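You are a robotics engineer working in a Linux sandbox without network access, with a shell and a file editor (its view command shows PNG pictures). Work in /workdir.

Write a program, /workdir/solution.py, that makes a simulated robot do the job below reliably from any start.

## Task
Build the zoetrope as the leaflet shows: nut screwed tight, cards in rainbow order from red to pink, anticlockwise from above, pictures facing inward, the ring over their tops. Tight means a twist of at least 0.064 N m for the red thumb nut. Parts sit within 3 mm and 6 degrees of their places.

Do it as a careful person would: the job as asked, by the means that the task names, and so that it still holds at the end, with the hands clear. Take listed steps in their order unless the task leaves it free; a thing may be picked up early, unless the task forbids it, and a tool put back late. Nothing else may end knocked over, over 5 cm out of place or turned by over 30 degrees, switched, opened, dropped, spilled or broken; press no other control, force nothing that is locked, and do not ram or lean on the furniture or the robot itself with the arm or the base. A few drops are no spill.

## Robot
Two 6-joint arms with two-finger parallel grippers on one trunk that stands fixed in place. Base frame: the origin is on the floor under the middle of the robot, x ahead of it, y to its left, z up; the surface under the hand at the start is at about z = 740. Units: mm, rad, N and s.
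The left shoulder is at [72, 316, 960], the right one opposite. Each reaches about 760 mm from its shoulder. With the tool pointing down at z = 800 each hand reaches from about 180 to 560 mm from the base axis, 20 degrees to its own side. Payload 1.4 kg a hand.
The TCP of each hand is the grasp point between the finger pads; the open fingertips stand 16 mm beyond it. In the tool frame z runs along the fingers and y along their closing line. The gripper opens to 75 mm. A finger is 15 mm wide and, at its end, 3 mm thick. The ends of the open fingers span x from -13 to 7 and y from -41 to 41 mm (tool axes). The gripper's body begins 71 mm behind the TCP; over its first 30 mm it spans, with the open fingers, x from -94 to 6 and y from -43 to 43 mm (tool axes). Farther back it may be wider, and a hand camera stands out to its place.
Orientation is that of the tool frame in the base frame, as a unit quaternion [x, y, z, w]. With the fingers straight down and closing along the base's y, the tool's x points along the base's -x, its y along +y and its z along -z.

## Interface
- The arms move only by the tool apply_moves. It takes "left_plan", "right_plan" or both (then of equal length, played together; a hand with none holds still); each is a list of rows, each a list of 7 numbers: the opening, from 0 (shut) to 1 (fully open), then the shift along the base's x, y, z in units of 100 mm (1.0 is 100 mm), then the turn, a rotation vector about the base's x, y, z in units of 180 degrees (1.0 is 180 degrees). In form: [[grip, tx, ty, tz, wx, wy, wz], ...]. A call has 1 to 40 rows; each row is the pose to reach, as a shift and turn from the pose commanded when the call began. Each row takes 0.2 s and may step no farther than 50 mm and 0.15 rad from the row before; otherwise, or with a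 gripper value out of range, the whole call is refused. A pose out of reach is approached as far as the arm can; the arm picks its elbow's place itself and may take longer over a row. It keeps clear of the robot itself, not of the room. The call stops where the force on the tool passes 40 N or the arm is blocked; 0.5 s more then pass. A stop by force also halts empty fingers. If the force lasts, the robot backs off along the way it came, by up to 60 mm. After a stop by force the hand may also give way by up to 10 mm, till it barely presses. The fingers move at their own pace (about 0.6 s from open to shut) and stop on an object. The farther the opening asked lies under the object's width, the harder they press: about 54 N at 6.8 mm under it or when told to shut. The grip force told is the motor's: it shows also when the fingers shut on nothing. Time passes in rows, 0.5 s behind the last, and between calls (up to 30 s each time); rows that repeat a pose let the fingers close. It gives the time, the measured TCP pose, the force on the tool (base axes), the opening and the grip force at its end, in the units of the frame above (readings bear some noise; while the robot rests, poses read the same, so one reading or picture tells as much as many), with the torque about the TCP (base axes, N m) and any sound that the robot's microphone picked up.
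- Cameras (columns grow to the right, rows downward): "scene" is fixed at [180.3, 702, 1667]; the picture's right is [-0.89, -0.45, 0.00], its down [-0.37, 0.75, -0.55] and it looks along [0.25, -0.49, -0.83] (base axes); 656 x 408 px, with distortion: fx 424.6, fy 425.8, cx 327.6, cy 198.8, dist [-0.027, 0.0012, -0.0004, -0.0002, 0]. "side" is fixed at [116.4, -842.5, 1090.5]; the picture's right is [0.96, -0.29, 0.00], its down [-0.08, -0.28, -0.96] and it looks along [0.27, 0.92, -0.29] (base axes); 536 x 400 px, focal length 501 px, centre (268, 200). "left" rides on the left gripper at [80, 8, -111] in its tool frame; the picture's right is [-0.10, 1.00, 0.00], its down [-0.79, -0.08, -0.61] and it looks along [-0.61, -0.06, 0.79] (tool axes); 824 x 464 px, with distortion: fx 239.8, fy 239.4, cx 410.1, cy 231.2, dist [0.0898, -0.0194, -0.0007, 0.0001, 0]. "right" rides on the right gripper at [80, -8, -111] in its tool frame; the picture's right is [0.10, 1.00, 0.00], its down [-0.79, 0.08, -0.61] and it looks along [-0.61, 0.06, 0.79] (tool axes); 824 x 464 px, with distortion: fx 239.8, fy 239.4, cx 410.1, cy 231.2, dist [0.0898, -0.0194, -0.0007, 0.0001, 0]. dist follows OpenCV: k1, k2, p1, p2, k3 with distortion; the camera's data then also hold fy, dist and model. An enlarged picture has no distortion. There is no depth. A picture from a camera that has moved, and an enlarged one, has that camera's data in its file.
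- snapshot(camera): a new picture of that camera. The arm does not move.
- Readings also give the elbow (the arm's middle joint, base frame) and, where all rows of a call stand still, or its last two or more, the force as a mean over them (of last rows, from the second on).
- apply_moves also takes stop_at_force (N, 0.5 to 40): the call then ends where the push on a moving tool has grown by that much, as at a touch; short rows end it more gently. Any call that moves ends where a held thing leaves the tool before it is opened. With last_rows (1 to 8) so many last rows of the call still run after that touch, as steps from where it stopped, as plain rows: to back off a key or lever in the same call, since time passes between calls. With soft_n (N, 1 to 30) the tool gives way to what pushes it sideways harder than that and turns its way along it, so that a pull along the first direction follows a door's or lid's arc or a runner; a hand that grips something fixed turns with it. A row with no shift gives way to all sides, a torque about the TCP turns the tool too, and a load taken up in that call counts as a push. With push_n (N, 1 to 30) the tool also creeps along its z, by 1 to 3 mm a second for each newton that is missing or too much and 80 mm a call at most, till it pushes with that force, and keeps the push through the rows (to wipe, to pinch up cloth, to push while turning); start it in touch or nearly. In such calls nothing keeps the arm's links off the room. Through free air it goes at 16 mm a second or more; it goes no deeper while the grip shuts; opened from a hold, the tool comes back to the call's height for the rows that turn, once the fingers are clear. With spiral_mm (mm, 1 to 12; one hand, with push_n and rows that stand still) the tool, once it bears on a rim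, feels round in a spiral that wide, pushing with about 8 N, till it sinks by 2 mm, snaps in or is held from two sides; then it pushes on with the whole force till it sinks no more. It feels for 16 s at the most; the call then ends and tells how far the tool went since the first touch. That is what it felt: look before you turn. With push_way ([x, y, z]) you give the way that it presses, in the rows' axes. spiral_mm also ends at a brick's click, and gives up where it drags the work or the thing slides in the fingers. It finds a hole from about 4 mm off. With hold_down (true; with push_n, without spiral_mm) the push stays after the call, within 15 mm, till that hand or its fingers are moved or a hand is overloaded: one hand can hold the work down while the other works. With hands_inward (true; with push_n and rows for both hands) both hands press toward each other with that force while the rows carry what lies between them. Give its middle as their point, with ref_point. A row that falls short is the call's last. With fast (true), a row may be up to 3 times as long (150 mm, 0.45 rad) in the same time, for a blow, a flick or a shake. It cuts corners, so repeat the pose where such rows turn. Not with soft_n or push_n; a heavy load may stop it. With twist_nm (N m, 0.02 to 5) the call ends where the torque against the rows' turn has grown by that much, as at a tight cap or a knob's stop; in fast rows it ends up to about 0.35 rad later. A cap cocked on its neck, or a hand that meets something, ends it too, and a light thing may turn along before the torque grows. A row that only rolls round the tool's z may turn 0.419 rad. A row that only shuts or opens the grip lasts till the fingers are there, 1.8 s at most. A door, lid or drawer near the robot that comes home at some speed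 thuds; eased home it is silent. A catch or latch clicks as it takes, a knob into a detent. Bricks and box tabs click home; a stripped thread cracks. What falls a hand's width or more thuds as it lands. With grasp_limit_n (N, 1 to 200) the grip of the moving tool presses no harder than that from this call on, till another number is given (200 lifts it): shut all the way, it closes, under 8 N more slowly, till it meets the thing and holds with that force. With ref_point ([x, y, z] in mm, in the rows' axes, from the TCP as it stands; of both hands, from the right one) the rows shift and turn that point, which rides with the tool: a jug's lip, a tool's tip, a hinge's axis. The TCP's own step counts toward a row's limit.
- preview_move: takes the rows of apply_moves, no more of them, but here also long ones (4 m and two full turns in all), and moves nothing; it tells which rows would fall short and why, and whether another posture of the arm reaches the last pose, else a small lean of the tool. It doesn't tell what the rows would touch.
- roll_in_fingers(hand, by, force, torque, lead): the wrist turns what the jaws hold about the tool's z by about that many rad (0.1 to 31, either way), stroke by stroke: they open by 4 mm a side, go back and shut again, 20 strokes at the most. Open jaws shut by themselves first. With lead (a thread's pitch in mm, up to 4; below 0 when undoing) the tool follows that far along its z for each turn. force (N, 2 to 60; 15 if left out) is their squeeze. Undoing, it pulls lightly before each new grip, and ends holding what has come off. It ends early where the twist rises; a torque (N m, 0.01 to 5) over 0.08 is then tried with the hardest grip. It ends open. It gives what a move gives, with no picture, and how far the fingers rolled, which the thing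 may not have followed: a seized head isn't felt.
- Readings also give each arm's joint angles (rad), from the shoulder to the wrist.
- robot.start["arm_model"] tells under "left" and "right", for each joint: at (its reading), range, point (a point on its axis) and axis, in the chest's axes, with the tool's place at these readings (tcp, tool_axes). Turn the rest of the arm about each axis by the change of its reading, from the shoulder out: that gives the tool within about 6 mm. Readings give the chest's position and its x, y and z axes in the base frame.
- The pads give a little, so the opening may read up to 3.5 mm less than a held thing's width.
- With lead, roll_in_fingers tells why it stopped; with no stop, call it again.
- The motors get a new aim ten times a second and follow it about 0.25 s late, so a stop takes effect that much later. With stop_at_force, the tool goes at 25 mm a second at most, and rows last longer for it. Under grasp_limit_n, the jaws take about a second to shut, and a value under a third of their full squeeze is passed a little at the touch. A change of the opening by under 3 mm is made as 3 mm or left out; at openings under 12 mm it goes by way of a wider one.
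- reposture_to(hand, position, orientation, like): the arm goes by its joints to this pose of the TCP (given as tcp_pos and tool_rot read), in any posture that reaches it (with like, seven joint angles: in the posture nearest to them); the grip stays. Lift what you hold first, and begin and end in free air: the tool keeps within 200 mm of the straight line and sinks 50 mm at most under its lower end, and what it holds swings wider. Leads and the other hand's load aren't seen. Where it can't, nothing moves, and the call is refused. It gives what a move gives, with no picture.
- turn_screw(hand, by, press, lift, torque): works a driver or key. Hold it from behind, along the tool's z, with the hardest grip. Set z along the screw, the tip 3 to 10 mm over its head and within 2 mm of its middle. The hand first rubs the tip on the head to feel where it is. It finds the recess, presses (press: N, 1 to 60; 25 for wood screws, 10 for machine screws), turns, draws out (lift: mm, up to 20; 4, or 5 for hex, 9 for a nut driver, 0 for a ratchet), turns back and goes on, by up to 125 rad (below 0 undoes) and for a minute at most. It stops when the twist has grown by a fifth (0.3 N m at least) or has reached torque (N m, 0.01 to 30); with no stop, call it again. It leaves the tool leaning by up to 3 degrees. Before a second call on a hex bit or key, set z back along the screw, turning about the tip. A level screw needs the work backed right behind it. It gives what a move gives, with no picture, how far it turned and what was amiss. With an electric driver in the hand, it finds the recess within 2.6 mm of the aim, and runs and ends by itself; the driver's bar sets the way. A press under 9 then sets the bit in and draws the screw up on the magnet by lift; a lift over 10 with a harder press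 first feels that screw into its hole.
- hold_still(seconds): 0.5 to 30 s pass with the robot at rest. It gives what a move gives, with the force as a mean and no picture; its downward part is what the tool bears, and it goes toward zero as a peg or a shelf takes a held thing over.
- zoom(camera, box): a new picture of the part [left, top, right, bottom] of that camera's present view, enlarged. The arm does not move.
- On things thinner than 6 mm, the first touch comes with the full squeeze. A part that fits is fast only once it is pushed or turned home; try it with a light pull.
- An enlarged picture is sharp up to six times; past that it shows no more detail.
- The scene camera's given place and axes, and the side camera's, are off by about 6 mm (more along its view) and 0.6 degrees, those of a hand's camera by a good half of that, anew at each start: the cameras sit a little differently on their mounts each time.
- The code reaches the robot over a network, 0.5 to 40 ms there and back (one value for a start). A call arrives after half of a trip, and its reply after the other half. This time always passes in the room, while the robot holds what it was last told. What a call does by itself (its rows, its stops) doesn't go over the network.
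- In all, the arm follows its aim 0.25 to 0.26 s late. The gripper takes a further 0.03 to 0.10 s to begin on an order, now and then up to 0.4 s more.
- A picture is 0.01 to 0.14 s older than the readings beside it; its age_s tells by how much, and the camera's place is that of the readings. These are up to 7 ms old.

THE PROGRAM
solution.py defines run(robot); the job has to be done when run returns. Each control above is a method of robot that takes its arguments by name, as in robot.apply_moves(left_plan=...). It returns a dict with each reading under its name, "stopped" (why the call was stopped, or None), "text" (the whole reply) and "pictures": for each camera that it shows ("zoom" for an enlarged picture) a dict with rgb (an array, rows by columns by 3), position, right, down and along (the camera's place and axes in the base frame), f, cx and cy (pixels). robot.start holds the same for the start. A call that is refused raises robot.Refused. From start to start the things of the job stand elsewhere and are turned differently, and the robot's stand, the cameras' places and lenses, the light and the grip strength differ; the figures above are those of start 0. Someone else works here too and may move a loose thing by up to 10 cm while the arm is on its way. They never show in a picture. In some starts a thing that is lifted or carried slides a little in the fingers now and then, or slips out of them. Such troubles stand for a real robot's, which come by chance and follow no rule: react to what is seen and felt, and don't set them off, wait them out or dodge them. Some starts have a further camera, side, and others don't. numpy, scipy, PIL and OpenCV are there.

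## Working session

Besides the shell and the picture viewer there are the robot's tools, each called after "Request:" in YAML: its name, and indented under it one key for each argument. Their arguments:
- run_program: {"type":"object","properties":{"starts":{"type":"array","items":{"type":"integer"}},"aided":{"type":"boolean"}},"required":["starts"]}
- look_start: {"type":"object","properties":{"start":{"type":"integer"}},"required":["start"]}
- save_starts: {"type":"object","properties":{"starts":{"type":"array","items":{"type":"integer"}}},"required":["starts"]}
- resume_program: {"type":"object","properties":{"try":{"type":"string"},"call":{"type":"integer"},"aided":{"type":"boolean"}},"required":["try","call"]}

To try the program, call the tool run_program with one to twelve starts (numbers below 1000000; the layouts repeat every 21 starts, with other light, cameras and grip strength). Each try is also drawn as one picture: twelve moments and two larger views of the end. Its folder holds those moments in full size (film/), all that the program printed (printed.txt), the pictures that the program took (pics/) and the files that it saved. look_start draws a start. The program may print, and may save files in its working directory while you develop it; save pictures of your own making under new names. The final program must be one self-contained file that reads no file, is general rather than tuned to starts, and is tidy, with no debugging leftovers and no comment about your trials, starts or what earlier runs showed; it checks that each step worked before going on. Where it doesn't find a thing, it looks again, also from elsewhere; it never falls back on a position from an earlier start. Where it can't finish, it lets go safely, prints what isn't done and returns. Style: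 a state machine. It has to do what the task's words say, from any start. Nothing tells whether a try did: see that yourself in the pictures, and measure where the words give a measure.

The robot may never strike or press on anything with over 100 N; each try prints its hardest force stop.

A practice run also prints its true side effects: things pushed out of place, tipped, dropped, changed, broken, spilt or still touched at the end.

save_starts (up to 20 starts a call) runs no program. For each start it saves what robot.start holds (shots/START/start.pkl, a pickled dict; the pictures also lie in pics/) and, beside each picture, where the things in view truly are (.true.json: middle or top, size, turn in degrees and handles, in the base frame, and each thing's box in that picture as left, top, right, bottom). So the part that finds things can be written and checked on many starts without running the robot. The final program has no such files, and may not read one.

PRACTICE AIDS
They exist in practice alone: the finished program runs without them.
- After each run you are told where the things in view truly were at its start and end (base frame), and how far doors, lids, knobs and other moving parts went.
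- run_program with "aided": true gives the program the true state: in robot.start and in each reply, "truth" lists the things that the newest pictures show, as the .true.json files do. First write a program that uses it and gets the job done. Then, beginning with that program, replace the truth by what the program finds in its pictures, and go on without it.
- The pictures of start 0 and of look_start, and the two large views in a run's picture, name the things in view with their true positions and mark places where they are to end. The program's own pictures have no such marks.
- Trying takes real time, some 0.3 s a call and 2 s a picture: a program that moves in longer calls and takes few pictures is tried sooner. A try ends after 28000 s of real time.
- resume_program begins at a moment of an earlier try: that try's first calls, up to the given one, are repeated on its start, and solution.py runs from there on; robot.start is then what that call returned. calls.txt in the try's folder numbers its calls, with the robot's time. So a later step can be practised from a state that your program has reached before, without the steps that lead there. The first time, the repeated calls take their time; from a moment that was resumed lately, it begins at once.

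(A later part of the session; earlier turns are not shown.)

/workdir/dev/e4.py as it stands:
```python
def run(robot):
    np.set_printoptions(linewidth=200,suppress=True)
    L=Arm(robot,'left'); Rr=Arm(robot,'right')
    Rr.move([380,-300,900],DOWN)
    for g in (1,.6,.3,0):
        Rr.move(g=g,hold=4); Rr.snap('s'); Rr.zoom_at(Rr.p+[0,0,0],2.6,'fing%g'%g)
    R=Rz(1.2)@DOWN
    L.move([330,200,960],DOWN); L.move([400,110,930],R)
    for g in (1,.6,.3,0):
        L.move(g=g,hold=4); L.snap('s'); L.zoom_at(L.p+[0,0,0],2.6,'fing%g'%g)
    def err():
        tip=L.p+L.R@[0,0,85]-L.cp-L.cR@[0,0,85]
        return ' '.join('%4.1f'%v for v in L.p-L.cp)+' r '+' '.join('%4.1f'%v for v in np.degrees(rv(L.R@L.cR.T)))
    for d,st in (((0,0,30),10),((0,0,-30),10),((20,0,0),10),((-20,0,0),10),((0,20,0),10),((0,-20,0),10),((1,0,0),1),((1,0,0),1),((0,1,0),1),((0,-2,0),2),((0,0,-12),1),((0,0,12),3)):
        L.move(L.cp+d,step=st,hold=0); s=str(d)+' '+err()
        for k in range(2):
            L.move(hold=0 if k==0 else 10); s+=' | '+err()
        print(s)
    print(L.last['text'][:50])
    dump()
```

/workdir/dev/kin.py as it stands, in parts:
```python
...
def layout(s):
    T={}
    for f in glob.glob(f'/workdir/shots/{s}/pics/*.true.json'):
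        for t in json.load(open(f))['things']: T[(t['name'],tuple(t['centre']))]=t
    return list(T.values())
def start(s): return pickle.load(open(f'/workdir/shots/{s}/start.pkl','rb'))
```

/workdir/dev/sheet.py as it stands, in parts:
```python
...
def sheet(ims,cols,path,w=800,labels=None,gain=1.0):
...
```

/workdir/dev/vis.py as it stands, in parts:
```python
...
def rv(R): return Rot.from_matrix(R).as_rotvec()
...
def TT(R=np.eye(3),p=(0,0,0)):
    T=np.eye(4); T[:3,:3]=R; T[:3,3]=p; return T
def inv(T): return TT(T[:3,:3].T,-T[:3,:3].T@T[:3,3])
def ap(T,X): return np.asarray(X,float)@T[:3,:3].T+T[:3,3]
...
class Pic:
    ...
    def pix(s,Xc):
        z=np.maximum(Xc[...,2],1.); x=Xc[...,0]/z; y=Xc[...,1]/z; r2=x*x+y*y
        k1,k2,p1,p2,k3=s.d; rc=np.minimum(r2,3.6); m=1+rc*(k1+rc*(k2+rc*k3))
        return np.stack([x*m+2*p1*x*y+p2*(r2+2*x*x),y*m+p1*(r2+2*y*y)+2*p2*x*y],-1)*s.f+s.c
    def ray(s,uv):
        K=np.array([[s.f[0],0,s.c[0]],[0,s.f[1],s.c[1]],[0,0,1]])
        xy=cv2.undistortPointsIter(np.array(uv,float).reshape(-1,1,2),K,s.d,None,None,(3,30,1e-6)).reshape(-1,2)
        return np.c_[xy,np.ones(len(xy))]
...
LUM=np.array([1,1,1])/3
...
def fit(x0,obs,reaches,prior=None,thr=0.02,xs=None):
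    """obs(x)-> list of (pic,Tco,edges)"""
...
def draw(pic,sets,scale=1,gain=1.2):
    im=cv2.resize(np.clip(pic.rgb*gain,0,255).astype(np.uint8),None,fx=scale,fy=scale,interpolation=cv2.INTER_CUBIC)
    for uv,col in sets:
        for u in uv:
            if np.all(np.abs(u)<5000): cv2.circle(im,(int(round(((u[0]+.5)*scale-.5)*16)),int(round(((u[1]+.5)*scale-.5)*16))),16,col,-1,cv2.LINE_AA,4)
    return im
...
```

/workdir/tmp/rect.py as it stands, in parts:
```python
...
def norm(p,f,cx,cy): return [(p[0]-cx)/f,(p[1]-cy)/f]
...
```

Request:
run_program:
  starts: [0,21]

```text
start 0: the program ran to its end; ended at 79 s after 63 calls; force stops 0; side effects: none; picture: runs/008_start0/film.png
truly, at the start (base frame, mm): spindle stand middle [438.0, 203.0, 797.0], turned 95.0 degrees; brass collar middle [349.0, 91.0, 746.0], turned 175.0 degrees; brass collar middle [573.0, 270.0, 746.0], turned 45.0 degrees; slotted turntable middle [531.0, -40.0, 760.0], turned -79.0 degrees; red picture card middle [380.0, 351.0, 788.0], turned 106.0 degrees; orange picture card middle [533.0, 417.0, 788.0], turned 98.0 degrees; yellow picture card middle [344.0, 478.0, 788.0], turned 106.0 degrees; green picture card middle [516.0, 547.0, 788.0], turned 98.0 degrees; teal picture card middle [542.0, 351.0, 788.0], turned 98.0 degrees; blue picture card middle [326.0, 541.0, 788.0], turned 106.0 degrees; purple picture card middle [524.0, 482.0, 788.0], turned 98.0 degrees; pink picture card middle [362.0, 414.0, 788.0], turned 106.0 degrees; black rim ring middle [381.0, -277.0, 748.0], turned 42.0 degrees; red thumb nut middle [542.0, 161.0, 747.0], turned 49.0 degrees; card rack middle [355.0, 446.0, 749.0], turned -74.0 degrees; card rack middle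 [530.0, 450.0, 749.0], turned -82.0 degrees
truly, at the end (base frame, mm): spindle stand middle [438.0, 203.0, 797.0], turned 95.0 degrees; brass collar middle [349.0, 91.0, 746.0], turned 175.0 degrees; brass collar middle [573.0, 270.0, 746.0], turned 45.0 degrees; slotted turntable middle [531.0, -40.0, 760.0], turned -79.0 degrees; red picture card middle [380.0, 351.0, 788.0], turned 106.0 degrees; orange picture card middle [533.0, 417.0, 788.0], turned 98.0 degrees; yellow picture card middle [344.0, 478.0, 788.0], turned 106.0 degrees; green picture card middle [516.0, 547.0, 788.0], turned 98.0 degrees; teal picture card middle [542.0, 351.0, 788.0], turned 98.0 degrees; blue picture card middle [326.0, 541.0, 788.0], turned 106.0 degrees; purple picture card middle [524.0, 482.0, 788.0], turned 98.0 degrees; pink picture card middle [362.0, 414.0, 788.0], turned 106.0 degrees; black rim ring middle [381.0, -277.0, 748.0], turned 42.0 degrees; red thumb nut middle [542.0, 161.0, 747.0], turned 49.0 degrees; leaflet middle [742.0, 237.0, 873.0], turned -88.0 degrees; card rack middle [355.0, 446.0, 749.0], turned -74.0 degrees
(0, 0, 30)  0.5  1.0 -1.4 r  0.1  0.2 -0.1 |  0.6  0.9 -1.4 r  0.1  0.2 -0.1 |  0.6  0.9 -1.2 r  0.0  0.2 -0.1
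(0, 0, -30) -0.4  0.3  1.3 r  0.0  0.2 -0.1 | -0.4  0.4  1.3 r  0.0  0.2 -0.1 | -0.5  0.4  1.2 r  0.0  0.2 -0.1
(20, 0, 0) -0.7 -0.1 -0.6 r -0.0  0.0  0.1 | -0.6 -0.2 -0.5 r -0.0  0.0  0.1 | -0.5 -0.2 -0.5 r -0.0  0.0  0.1
(-20, 0, 0) -1.1  1.0 -0.2 r  0.2  0.4 -0.2 | -1.2  1.0 -0.3 r  0.2  0.4 -0.2 | -1.3  1.0 -0.3 r  0.2  0.4 -0.2
(0, 20, 0) -0.9  0.3 -0.8 r  0.2  0.4  0.1 | -1.1  0.5 -1.2 r  0.2  0.4  0.1 | -1.1  0.5 -1.1 r  0.2  0.4  0.1
(0, -20, 0) -1.7  0.1  0.3 r -0.0  0.0 -0.1 | -1.7  0.0  0.3 r -0.0  0.0 -0.1 | -1.6  0.0  0.3 r -0.0  0.0 -0.1
(1, 0, 0) -1.2 -0.4  0.5 r  0.0  0.2 -0.1 | -1.1 -0.4  0.6 r -0.0  0.0 -0.1 | -1.1 -0.5  0.6 r -0.0  0.0 -0.1
(1, 0, 0) -0.9  0.0  0.0 r  0.1  0.1 -0.0 | -0.3 -0.1  0.7 r -0.0  0.0 -0.0 | -0.3 -0.1  0.7 r -0.0  0.0 -0.0
(0, 1, 0) -0.4 -0.4  0.4 r -0.0  0.0  0.1 | -0.4 -0.4  0.4 r  0.1  0.1  0.1 | -0.5 -0.4  0.3 r  0.1  0.1  0.1
(0, -2, 0) -0.2  0.0  0.2 r  0.1  0.1 -0.1 | -0.2 -0.1  0.3 r  0.1  0.1 -0.1 | -0.1 -0.1  0.3 r  0.1  0.1 -0.1
(0, 0, -12)  0.1  0.8  0.1 r  0.1  0.2 -0.1 |  0.1  0.8  0.0 r  0.1  0.2 -0.1 |  0.0  0.8  0.0 r  0.2  0.4 -0.1
(0, 0, 12)  0.1 -0.3 -0.6 r  0.0  0.2 -0.1 |  0.2 -0.1 -0.6 r  0.0  0.2 -0.1 |  0.2 -0.1 -0.5 r  0.0  0.2 -0.1
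t: 79.1
left_tcp_pos: [402.2, 108.9, 929.5]
left_t

start 21: the program ran to its end; ended at 78 s after 63 calls; force stops 0; side effects: none; picture: runs/008_start21/film.png
truly, at the start (base frame, mm): spindle stand middle [438.0, 203.0, 797.0], turned 95.0 degrees; brass collar middle [349.0, 91.0, 746.0], turned 175.0 degrees; brass collar middle [573.0, 270.0, 746.0], turned 45.0 degrees; slotted turntable middle [531.0, -40.0, 760.0], turned -79.0 degrees; red picture card middle [380.0, 351.0, 788.0], turned 106.0 degrees; orange picture card middle [533.0, 417.0, 788.0], turned 98.0 degrees; yellow picture card middle [344.0, 478.0, 788.0], turned 106.0 degrees; green picture card middle [516.0, 547.0, 788.0], turned 98.0 degrees; teal picture card middle [542.0, 351.0, 788.0], turned 98.0 degrees; blue picture card middle [326.0, 541.0, 788.0], turned 106.0 degrees; purple picture card middle [524.0, 482.0, 788.0], turned 98.0 degrees; pink picture card middle [362.0, 414.0, 788.0], turned 106.0 degrees; black rim ring middle [381.0, -277.0, 748.0], turned 42.0 degrees; red thumb nut middle [542.0, 161.0, 747.0], turned 49.0 degrees; card rack middle [355.0, 446.0, 749.0], turned -74.0 degrees; card rack middle [530.0, 450.0, 749.0], turned -82.0 degrees
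truly, at the end (base frame, mm): spindle stand middle [438.0, 203.0, 797.0], turned 95.0 degrees; brass collar middle [349.0, 91.0, 746.0], turned 175.0 degrees; brass collar middle [573.0, 270.0, 746.0], turned 45.0 degrees; slotted turntable middle [531.0, -40.0, 760.0], turned -79.0 degrees; red picture card middle [380.0, 351.0, 788.0], turned 106.0 degrees; orange picture card middle [533.0, 417.0, 788.0], turned 98.0 degrees; yellow picture card middle [344.0, 478.0, 788.0], turned 106.0 degrees; green picture card middle [516.0, 547.0, 788.0], turned 98.0 degrees; teal picture card middle [542.0, 351.0, 788.0], turned 98.0 degrees; blue picture card middle [326.0, 541.0, 788.0], turned 106.0 degrees; purple picture card middle [524.0, 482.0, 788.0], turned 98.0 degrees; pink picture card middle [362.0, 414.0, 788.0], turned 106.0 degrees; black rim ring middle [381.0, -277.0, 748.0], turned 42.0 degrees; red thumb nut middle [542.0, 161.0, 747.0], turned 49.0 degrees; leaflet middle [742.0, 237.0, 873.0], turned -88.0 degrees; card rack middle [355.0, 446.0, 749.0], turned -74.0 degrees
(0, 0, 30)  0.4  0.5 -1.5 r -0.0  0.0 -0.1 |  0.6  0.5 -1.6 r -0.1 -0.1 -0.1 |  0.6  0.4 -1.5 r -0.1 -0.1 -0.1
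(0, 0, -30) -0.1  0.4  0.3 r -0.0  0.0 -0.1 | -0.2  0.4  0.3 r -0.0  0.0 -0.1 | -0.2  0.5  0.2 r -0.0  0.0 -0.1
(20, 0, 0) -0.1 -0.3 -0.6 r  0.0 -0.3 -0.1 |  0.1 -0.4 -0.5 r  0.0 -0.3 -0.1 |  0.1 -0.4 -0.4 r  0.0 -0.3 -0.1
(-20, 0, 0) -0.5  0.6 -1.3 r  0.1  0.1 -0.3 | -0.7  0.6 -1.4 r  0.1  0.2 -0.3 | -0.7  0.6 -1.4 r  0.1  0.2 -0.3
(0, 20, 0) -0.2 -0.3 -1.5 r  0.1  0.1 -0.1 | -0.2 -0.2 -1.6 r  0.1  0.1 -0.1 | -0.3 -0.2 -1.6 r  0.1  0.1 -0.1
(0, -20, 0)  0.1  0.0  0.2 r -0.0 -0.2 -0.3 |  0.2  0.0  0.2 r -0.0 -0.2 -0.3 |  0.3 -0.1  0.2 r -0.0 -0.2 -0.3
(1, 0, 0) -0.5  0.0  0.4 r -0.0 -0.2 -0.3 | -0.5  0.0  0.4 r -0.0 -0.2 -0.3 | -0.4  0.1  0.2 r -0.0 -0.2 -0.3
(1, 0, 0) -0.2 -0.1  0.2 r -0.0 -0.2 -0.3 | -0.1  0.1  0.4 r -0.0 -0.2 -0.3 |  0.0  0.1  0.4 r -0.0 -0.2 -0.3
(0, 1, 0)  0.3 -0.4  0.6 r -0.0 -0.2 -0.1 |  0.3 -0.4  0.6 r -0.0 -0.2 -0.1 |  0.2 -0.3  0.6 r -0.0 -0.2 -0.1
(0, -2, 0) -0.3  0.6 -0.1 r -0.0 -0.2 -0.3 | -0.3  0.6 -0.1 r -0.0 -0.2 -0.3 | -0.3  0.6 -0.1 r -0.0 -0.2 -0.3
(0, 0, -12) -0.1  0.1  1.4 r -0.0  0.0 -0.2 | -0.1  0.1  1.4 r -0.0  0.0 -0.2 | -0.2  0.1  1.3 r -0.0  0.0 -0.2
(0, 0, 12) -0.7 -0.2 -1.8 r -0.0  0.0 -0.2 | -0.7 -0.2 -1.8 r -0.0  0.0 -0.2 | -0.6 -0.2 -1.7 r -0.0  0.0 -0.2
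t: 77.5
left_tcp_pos: [401.4, 108.8, 928.3]
left_t
```

```bash
cd /workdir
cat > tmp/f1.py <<'EOF'
import sys; sys.path.insert(0,'dev')
from models import *; from sheet import sheet; from kin import start
np.set_printoptions(linewidth=200,suppress=True,precision=2)
ims=[]
for run in('008_start0','008_start21'):
  for l in pickle.load(open(f'runs/{run}/log.pkl','rb')):
    if l['tag']!='fing1': continue
    p=Pic(l['pic']); Tc=inv(TT(l['R'],l['p']))@p.T
    print(l['hand'],l['op'],np.round(Tc[:3],3).ravel())
    g=p.img.mean(2); m=(g<0.62*np.median(g)).astype(np.uint8)
    cs=cv2.findContours(m,cv2.RETR_EXTERNAL,cv2.CHAIN_APPROX_NONE)[0]
    for c in cs:
        if cv2.contourArea(c)<8000: continue
        a=cv2.approxPolyDP(c,1.2,True)[:,0].astype(float); a=a[(a[:,1]<455)&(a[:,1]>150)&(a[:,0]>3)&(a[:,0]<820)]
        if len(a)==0: continue
        d=p.ray(a)@Tc[:3,:3].T; C=Tc[:3,3]; sg=np.sign(a[:,0].mean()-412)
        X=C+d*((sg*l['op']/2-C[1])/d[:,1])[:,None]; Y=C+d*((5-C[0])/d[:,0])[:,None]
        if run.endswith('t0'): print(' '.join('[%d,%d: x%.1f z%.1f | t%.1f z%.1f]'%(*u,x[0],x[2],sg*y[1]-l['op']/2,y[2]) for u,x,y in zip(a,X,Y)))
EOF
python3 tmp/f1.py
```

```text
right 75.1 [   0.1    -0.79   -0.61   80.46    0.99    0.08    0.06   -7.72    0.     -0.61    0.79 -110.72]
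[365,158: x907.1 z-1547.7 | t-49.4 z20.5] [388,176: x-2045.0 z3378.7 | t-43.7 z13.2] [428,195: x-237.4 z383.3 | t-34.5 z6.6] [455,201: x-123.7 z202.5 | t-28.5 z5.1] [457,203: x-118.9 z193.2 | t-28.1 z4.3] [509,202: x-37.2 z72.1 | t-16.3 z6.5] [538,196: x-13.9 z40.3 | t-9.1 z10.0] [571,183: x5.1 z16.8 | t0.1 z17.1] [573,184: x5.8 z15.3 | t0.5 z16.7] [563,224: x-4.9 z14.0 | t-5.2 z-0.5] [562,332: x-21.6 z-6.4 | t-11.8 z-33.6] [712,453: x14.2 z-63.1 | t6.3 z-56.5] [810,418: x32.1 z-71.1 | t25.3 z-48.9] [705,319: x24.9 z-49.5 | t16.2 z-27.5] [704,317: x24.9 z-49.1 | t16.3 z-27.0] [706,315: x25.5 z-49.3 | t16.9 z-26.4] [704,317: x24.9 z-49.1 | t16.3 z-27.0] [693,308: x23.8 z-46.1 | t15.0 z-24.7] [630,247: x16.1 z-22.2 | t7.8 z-6.9] [587,185: x11.0 z6.6 | t3.9 z16.8] [580,180: x9.2 z11.7 | t2.7 z18.9] [588,173: x13.2 z8.2 | t5.5 z22.6] [604,164: x19.6 z1.1 | t10.8 z27.9] [495,152: x-40.7 z113.8 | t-17.1 z29.1] [467,151: x-82.2 z189.1 | t-24.3 z28.3]
[135,271: x26.7 z-50.4 | t12.1 z-26.0] [51,337: x34.4 z-69.2 | t19.0 z-42.7] [27,362: x35.4 z-73.2 | t20.2 z-47.9] [25,368: x35.2 z-73.7 | t19.9 z-49.1] [35,424: x29.3 z-75.3 | t14.1 z-58.5] [37,426: x28.8 z-75.1 | t13.7 z-58.8] [25,427: x30.4 z-76.4 | t15.2 z-59.0] [386,449: x694.0 z-530.2 | t-33.5 z-59.1] [241,441: x-58.2 z-16.1 | t-13.6 z-59.2] [232,439: x-48.1 z-22.6 | t-12.3 z-59.0] [261,251: x-24.5 z18.7 | t-8.4 z-17.7] [267,197: x-14.6 z29.5 | t-6.2 z0.5] [265,157: x-2.5 z29.6 | t-2.7 z16.9] [259,154: x2.1 z23.0 | t-1.1 z18.1] [254,155: x4.8 z17.7 | t-0.1 z17.4] [210,211: x14.0 z-18.6 | t4.0 z-6.2] [198,223: x16.3 z-25.5 | t5.3 z-10.5] [160,252: x23.3 z-42.2 | t9.5 z-20.3] [157,245: x24.9 z-42.7 | t10.7 z-18.3] [152,198: x31.9 z-41.5 | t16.5 z-3.3] [146,200: x32.8 z-43.4 | t17.4 z-4.1] [143,196: x33.8 z-44.0 | t18.4 z-2.8] [140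,173: x37.0 z-43.6 | t21.9 z5.7] [140,162: x38.2 z-43.0 | t23.4 z10.2] [148,162: x36.9 z-40.7 | t21.8 z10.4] [149,157: x37.3 z-40.1 | t22.3 z12.6]
left 75.1 [  -0.1    -0.79   -0.61   80.28    0.99   -0.08   -0.06    7.73    0.     -0.61    0.79 -110.31]
[256,172: x6.1 z20.4 | t0.7 z22.3] [250,170: x8.8 z16.8 | t2.4 z23.6] [247,171: x9.8 z14.6 | t3.1 z23.2] [244,168: x11.4 z13.3 | t4.2 z24.8] [238,169: x13.4 z9.5 | t5.7 z24.6] [233,166: x15.5 z7.2 | t7.4 z26.3] [226,166: x17.8 z3.4 | t9.2 z26.6] [225,168: x17.8 z2.6 | t9.3 z25.7] [221,167: x19.1 z0.7 | t10.4 z26.3] [218,172: x19.3 z-1.5 | t10.6 z23.9] [216,171: x20.0 z-2.3 | t11.3 z24.5] [216,173: x19.7 z-2.7 | t11.0 z23.5] [235,171: x14.1 z7.5 | t6.3 z23.7] [240,173: x12.1 z10.0 | t4.7 z22.5] [242,177: x10.8 z10.4 | t3.8 z20.5] [232,192: x12.1 z2.2 | t4.7 z13.9] [226,191: x14.2 z-0.7 | t6.3 z14.6] [223,196: x14.5 z-3.0 | t6.5 z12.5] [226,200: x13.0 z-2.2 | t5.4 z10.6] [202,234: x15.7 z-17.7 | t7.5 z-2.3] [182,255: x18.4 z-27.3 | t9.8 z-9.3] [7,419: x32.7 z-71.4 | t26.3 z-48.8] [269,333: x-25.2 z-3.0 | t-13.0 z-33.7] [268,226: x-8.1 z17.8 | t-6.7 z-1.3] [266,202: x-3.3 z21.3 | t-4.5 z8.3]
[576,160: x6.1 z13.6 | t0.4 z15.4] [576,192: x-1.1 z11.4 | t-2.2 z2.3] [583,245: x-8.9 z1.4 | t-4.6 z-16.0] [584,267: x-13.3 z-1.1 | t-5.8 z-22.4] [566,276: x-30.0 z15.4 | t-9.5 z-24.5] [553,285: x-46.9 z31.0 | t-12.2 z-26.7] [548,291: x-55.6 z38.0 | t-13.3 z-28.1] [548,300: x-58.8 z37.3 | t-13.7 z-30.4] [552,307: x-55.7 z30.8 | t-13.3 z-32.2] [551,300: x-54.6 z32.8 | t-13.2 z-30.5] [553,298: x-51.3 z30.0 | t-12.8 z-30.0] [557,300: x-46.9 z24.4 | t-12.2 z-30.6] [562,298: x-40.5 z18.3 | t-11.2 z-30.2] [567,292: x-33.6 z13.1 | t-10.1 z-28.7] [572,292: x-28.9 z7.9 | t-9.3 z-28.8] [573,287: x-26.7 z7.3 | t-8.8 z-27.6] [576,285: x-23.7 z4.6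 | t-8.2 z-27.1] [575,283: x-24.0 z5.7 | t-8.3 z-26.5] [576,282: x-22.9 z4.8 | t-8.1 z-26.3] [578,284: x-21.8 z2.8 | t-7.8 z-26.9] [579,282: x-20.5 z2.1 | t-7.5 z-26.4] [577,280: x-21.6 z4.0 | t-7.8 z-25.8] [582,278: x-17.3 z-0.2 | t-6.8 z-25.4] [583,273: x-15.4 z-0.7 | t-6.3 z-24.0] [585,274: x-14.2 z-2.4 | t-6.1 z-24.3] [590,293: x-15.1 z-7.8 | t-6.3 z-29.4] [593,330: x-21.5 z-12.9 | t-7.8 z-38.2] [591,332: x-23.4 z-11.6 | t-8.2 z-38.6] [595,334: x-20.9 z-14.6 | t-7.6 z-39.1] [598,344: x-21.1 z-17.4 | t-7.7 z-41.3] [598,352: x-22.9 z-18.0 | t-8.1 z-43.0] [603,371: x-23.5 z-22.8 | t-8.2 z-46.8] [605,392: x-26.7 z-25.7 | t-8.8 z-50.8] [613,435: x-30.3 z-33.7 | t-9.5 z-58.1] [611,437: x-32.2 z-32.8 | t-9.9 z-58.4] [455,446: x1655.2 z-1195.3 | t-31.2 z-58.4] [808,324: x39.4 z-72.2 | t25.1 z-40.0] [646,207: x24.3 z-32.1 | t10.2 z-5.2]
right 75.0 [   0.1    -0.79   -0.61   80.5     0.99    0.08    0.06   -7.78    0.     -0.61    0.79 -110.34]
left 75.0 [  -0.1    -0.79   -0.61   80.2     0.99   -0.08   -0.06    8.05    0.     -0.61    0.79 -110.39]
```

```bash
cd /workdir; cat > tmp/f2.py <<'EOF'
import sys; sys.path.insert(0,'dev')
from models import *; from sheet import sheet; from kin import start
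np.set_printoptions(linewidth=200,suppress=True,precision=2)
Z=[];keys=[];Ts={'left':[],'right':[]}
for run in('008_start0','008_start21'):
  for l in pickle.load(open(f'runs/{run}/log.pkl','rb')):
    p=Pic(l['pic']); Ts[l['hand']].append(inv(TT(l['R'],l['p']))@p.T)
    if not l['tag'].startswith('fing'): continue
    if (run,l['hand']) not in keys: keys.append((run,l['hand']))
    Z.append((p,l['hand'],l['op'],len(keys)-1))
S=[]
for s in range(20):
    st=start(s)
    for h in Ts:
        p=Pic(st['pictures'][h]); Ts[h].append(inv(TT(Rot.from_quat(st[h+'_tool_rot']).as_matrix(),st[h+'_tcp_pos']))@p.T); S.append((p,h,st[h+'_opening']))
NOM={h:TT(Rot.from_matrix(np.array(Ts[h])[:,:3,:3]).mean().as_matrix(),np.array(Ts[h])[:,:3,3].mean(0)) for h in Ts}
for h in NOM: print(h,np.round(NOM[h][:3,3],2),np.round(rv(NOM[h][:3,:3]),5).tolist(),np.round(NOM[h][:3,:3],4).tolist())
def seg(a,b,n,m=.12):
    a,b=np.array(a,float),np.array(b,float); t=np.linspace(m,1-m,n)[:,None]; return a+t*(b-a),np.tile((b-a)/np.linalg.norm(b-a),(n,1))
def fingers(g,op):
    xf,xb,zb,x2,y2,t0,t1,z1,x1,t2,x3=g; E=[]
    for sg in(-1,1):
        f=lambda x,t,z:[x,sg*(op/2+t),z]
        segs=[seg(f(xf,0.4,16),f(xf,t0-.4,16),3,.2),seg(f(xf,t0,16),f(x1,t1,z1),8),seg(f(x1,t1,z1),f(x3,t2,-45),8)]
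        if op>35: segs+=[seg(f(xf,0,16),f(xb,0,zb),5,.2),seg(f(xb,0,zb),f(x2,y2,-12),8)]
        X=np.vstack([s[0] for s in segs]); C=np.tile(f(0,2,-5),(len(X),1)); 
        E.append((X,np.vstack([s[1] for s in segs]),C,LUM))
    return E
g0=np.array([5.,-4,16,-27,0,2.7,6.5,-8,5,21,5])
def obs(x): return [(p,inv(TT(p=x[3*k:3*k+3])@NOM[h]),fingers(x[12:],op)) for p,h,op,k in Z]
x=np.r_[np.zeros(12),g0]
x[:12],r,M=fit(x[:12],lambda y:obs(np.r_[y,g0]),[16,10,6,4],thr=.04)
x,r,M=fit(x,obs,[6,4,3,2],thr=.04,prior=lambda x:np.r_[(x[12:]-g0)*.05,x[:12]*.1])
print(x[:12],x[12:],np.median(np.abs(r)),len(r)); g=x[12:]
D3=[]
for p,h,op in S:
    y,r2,_=fit(np.zeros(3),lambda y:[(p,inv(TT(p=y)@NOM[h]),fingers(g,op))],[7,5,3,2],thr=.04,prior=lambda y:y*.2); D3.append(np.r_[y,(np.abs(r2)<.5).sum()])
D3=np.array(D3); print(D3[:2]); k=D3[:,3]>30; print(k.sum(),np.mean(D3[k],0),np.median(D3[k],0),np.std(D3[k],0))
sheet([draw(p,[(p.pix(ap(T_,np.vstack([k[0] for k in e]))),(255,0,0)),(m[0][m[2]],(0,255,0))]) for (p,T_,e),m in zip(obs(x),M)][8:10],2,'tmp/m.png')
EOF
python3 tmp/f2.py
```

```text
left [  80.42    7.93 -110.12] [-0.49645, -0.54788, 1.60158] [[-0.0976, -0.7868, -0.6094], [0.9952, -0.077, -0.0599], [0.0002, -0.6123, 0.7906]]
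right [  80.54   -7.89 -110.41] [-0.53387, -0.48418, 1.41534] [[0.0975, -0.7867, -0.6096], [0.9952, 0.0771, 0.0597], [0.0, -0.6125, 0.7905]]
[ 2.02 -1.83 -5.39 -2.59 -1.23 -2.57  1.14 -2.94 -0.65  0.22  1.26 -6.37] [  5.44  -7.05  15.87 -30.32   0.52   2.78   7.67 -11.19   5.37  21.73   5.45] 0.18772673442511104 599
[[-2.58 -1.28 -2.44 63.  ]
 [ 2.08 -1.89 -5.34 65.  ]]
39 [-0.18 -0.31  0.22 57.82] [-0.18 -0.34 -0.37 60.  ] [2.47 1.47 3.4  7.96]
```

View /workdir/tmp/m.png

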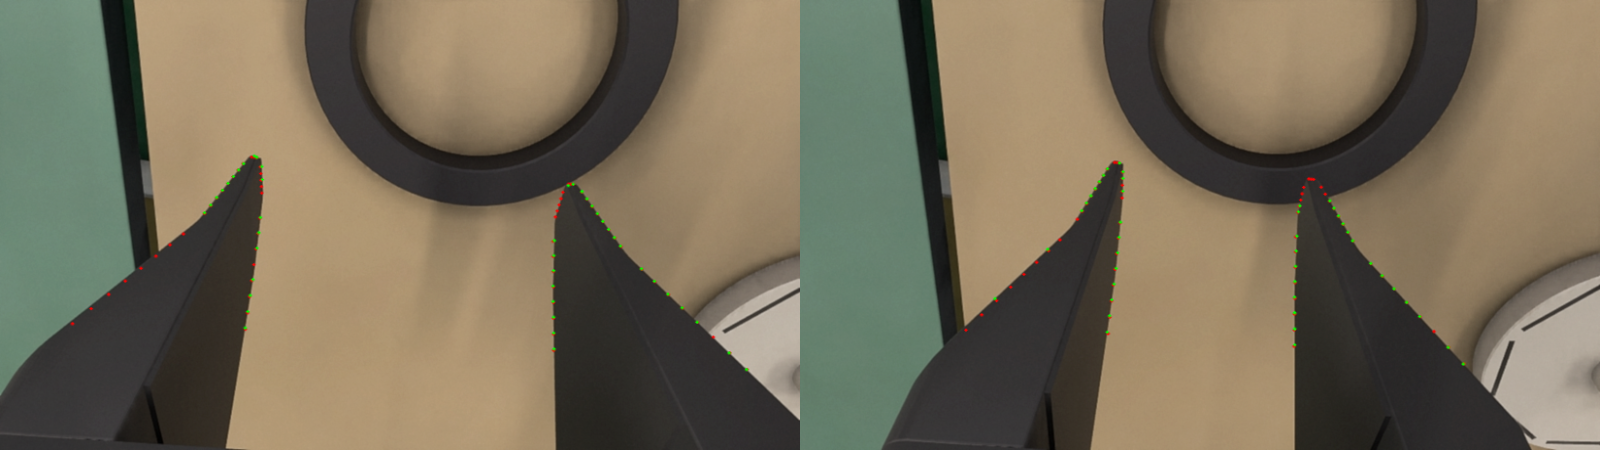

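```bash
cd /workdir
ls -l --time-style=full-iso runs/008_start0 runs/008_start21 runs/006_start0 runs/006_start5| grep -v '^total' | awk '{print $7,$9}' | grep 'solution\|printed\|log'; ls -l --time-style=full-iso runs/008_start*/pics/*.png | awk '{print $7,$9}' | sed -n '1p;20p;21p;40p'; ls -l --time-style=full-iso dev/e4.py dev/e2.py
cat > tmp/a.py <<'EOF'
import sys; sys.path.insert(0,'dev')
from vis import *; from kin import *
for l in pickle.load(open(f'runs/008_start0/log.pkl','rb')):
    if l['tag']=='s':
        p=Pic(l['pic']); Tc=inv(TT(l['R'],l['p']))@p.T; print(l['hand'],l['op'],np.round(Tc[:3,3],1),end='; ')
print()
for s in range(20):
    print(s,[(t['centre'],t['yaw'],t['size']) for t in layout(s) if 'leaf' in t['name']],end=' ')
EOF
python3 tmp/a.py
```

```text
09:23:51.811552131 log.pkl
09:19:01.518436730 printed.txt
09:19:00.868160165 solution.py
09:23:48.467551990 log.pkl
09:19:02.174010169 printed.txt
09:19:01.608267944 solution.py
09:34:46.143579730 log.pkl
09:34:46.135579729 printed.txt
09:32:21.510525328 solution.py
09:34:44.647579667 log.pkl
09:34:44.636535340 printed.txt
09:32:21.782705603 solution.py
00:00:00.000000000 runs/008_start0/pics/000_left.png
00:00:00.000000000 runs/008_start0/pics/030_zoom.png
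00:00:00.000000000 runs/008_start21/pics/000_left.png
00:00:00.000000000 runs/008_start21/pics/030_zoom.png
-rw-r--r-- 1 agent agent 1485 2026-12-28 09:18:26.191561092 +0000 dev/e2.py
-rw-r--r-- 1 agent agent 1001 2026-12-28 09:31:53.611330073 +0000 dev/e4.py
right 75.1 [  80.5   -7.7 -110.7]; right 44.9 [  80.7   -8.1 -110.6]; right 23.1 [  80.8   -7.9 -110.2]; right 0.0 [  80.7   -7.9 -110.3]; left 75.1 [  80.3    7.7 -110.3]; left 44.9 [  80.8    7.7 -110. ]; left 23.1 [  80.7    7.7 -110. ]; left 0.0 [  80.8    7.7 -110.1]; 
0 [] 1 [] 2 [] 3 [] 4 [] 5 [] 6 [] 7 [] 8 [] 9 [] 10 [] 11 [] 12 [] 13 [] 14 [] 15 [] 16 [] 17 [] 18 [] 19 [] 
```

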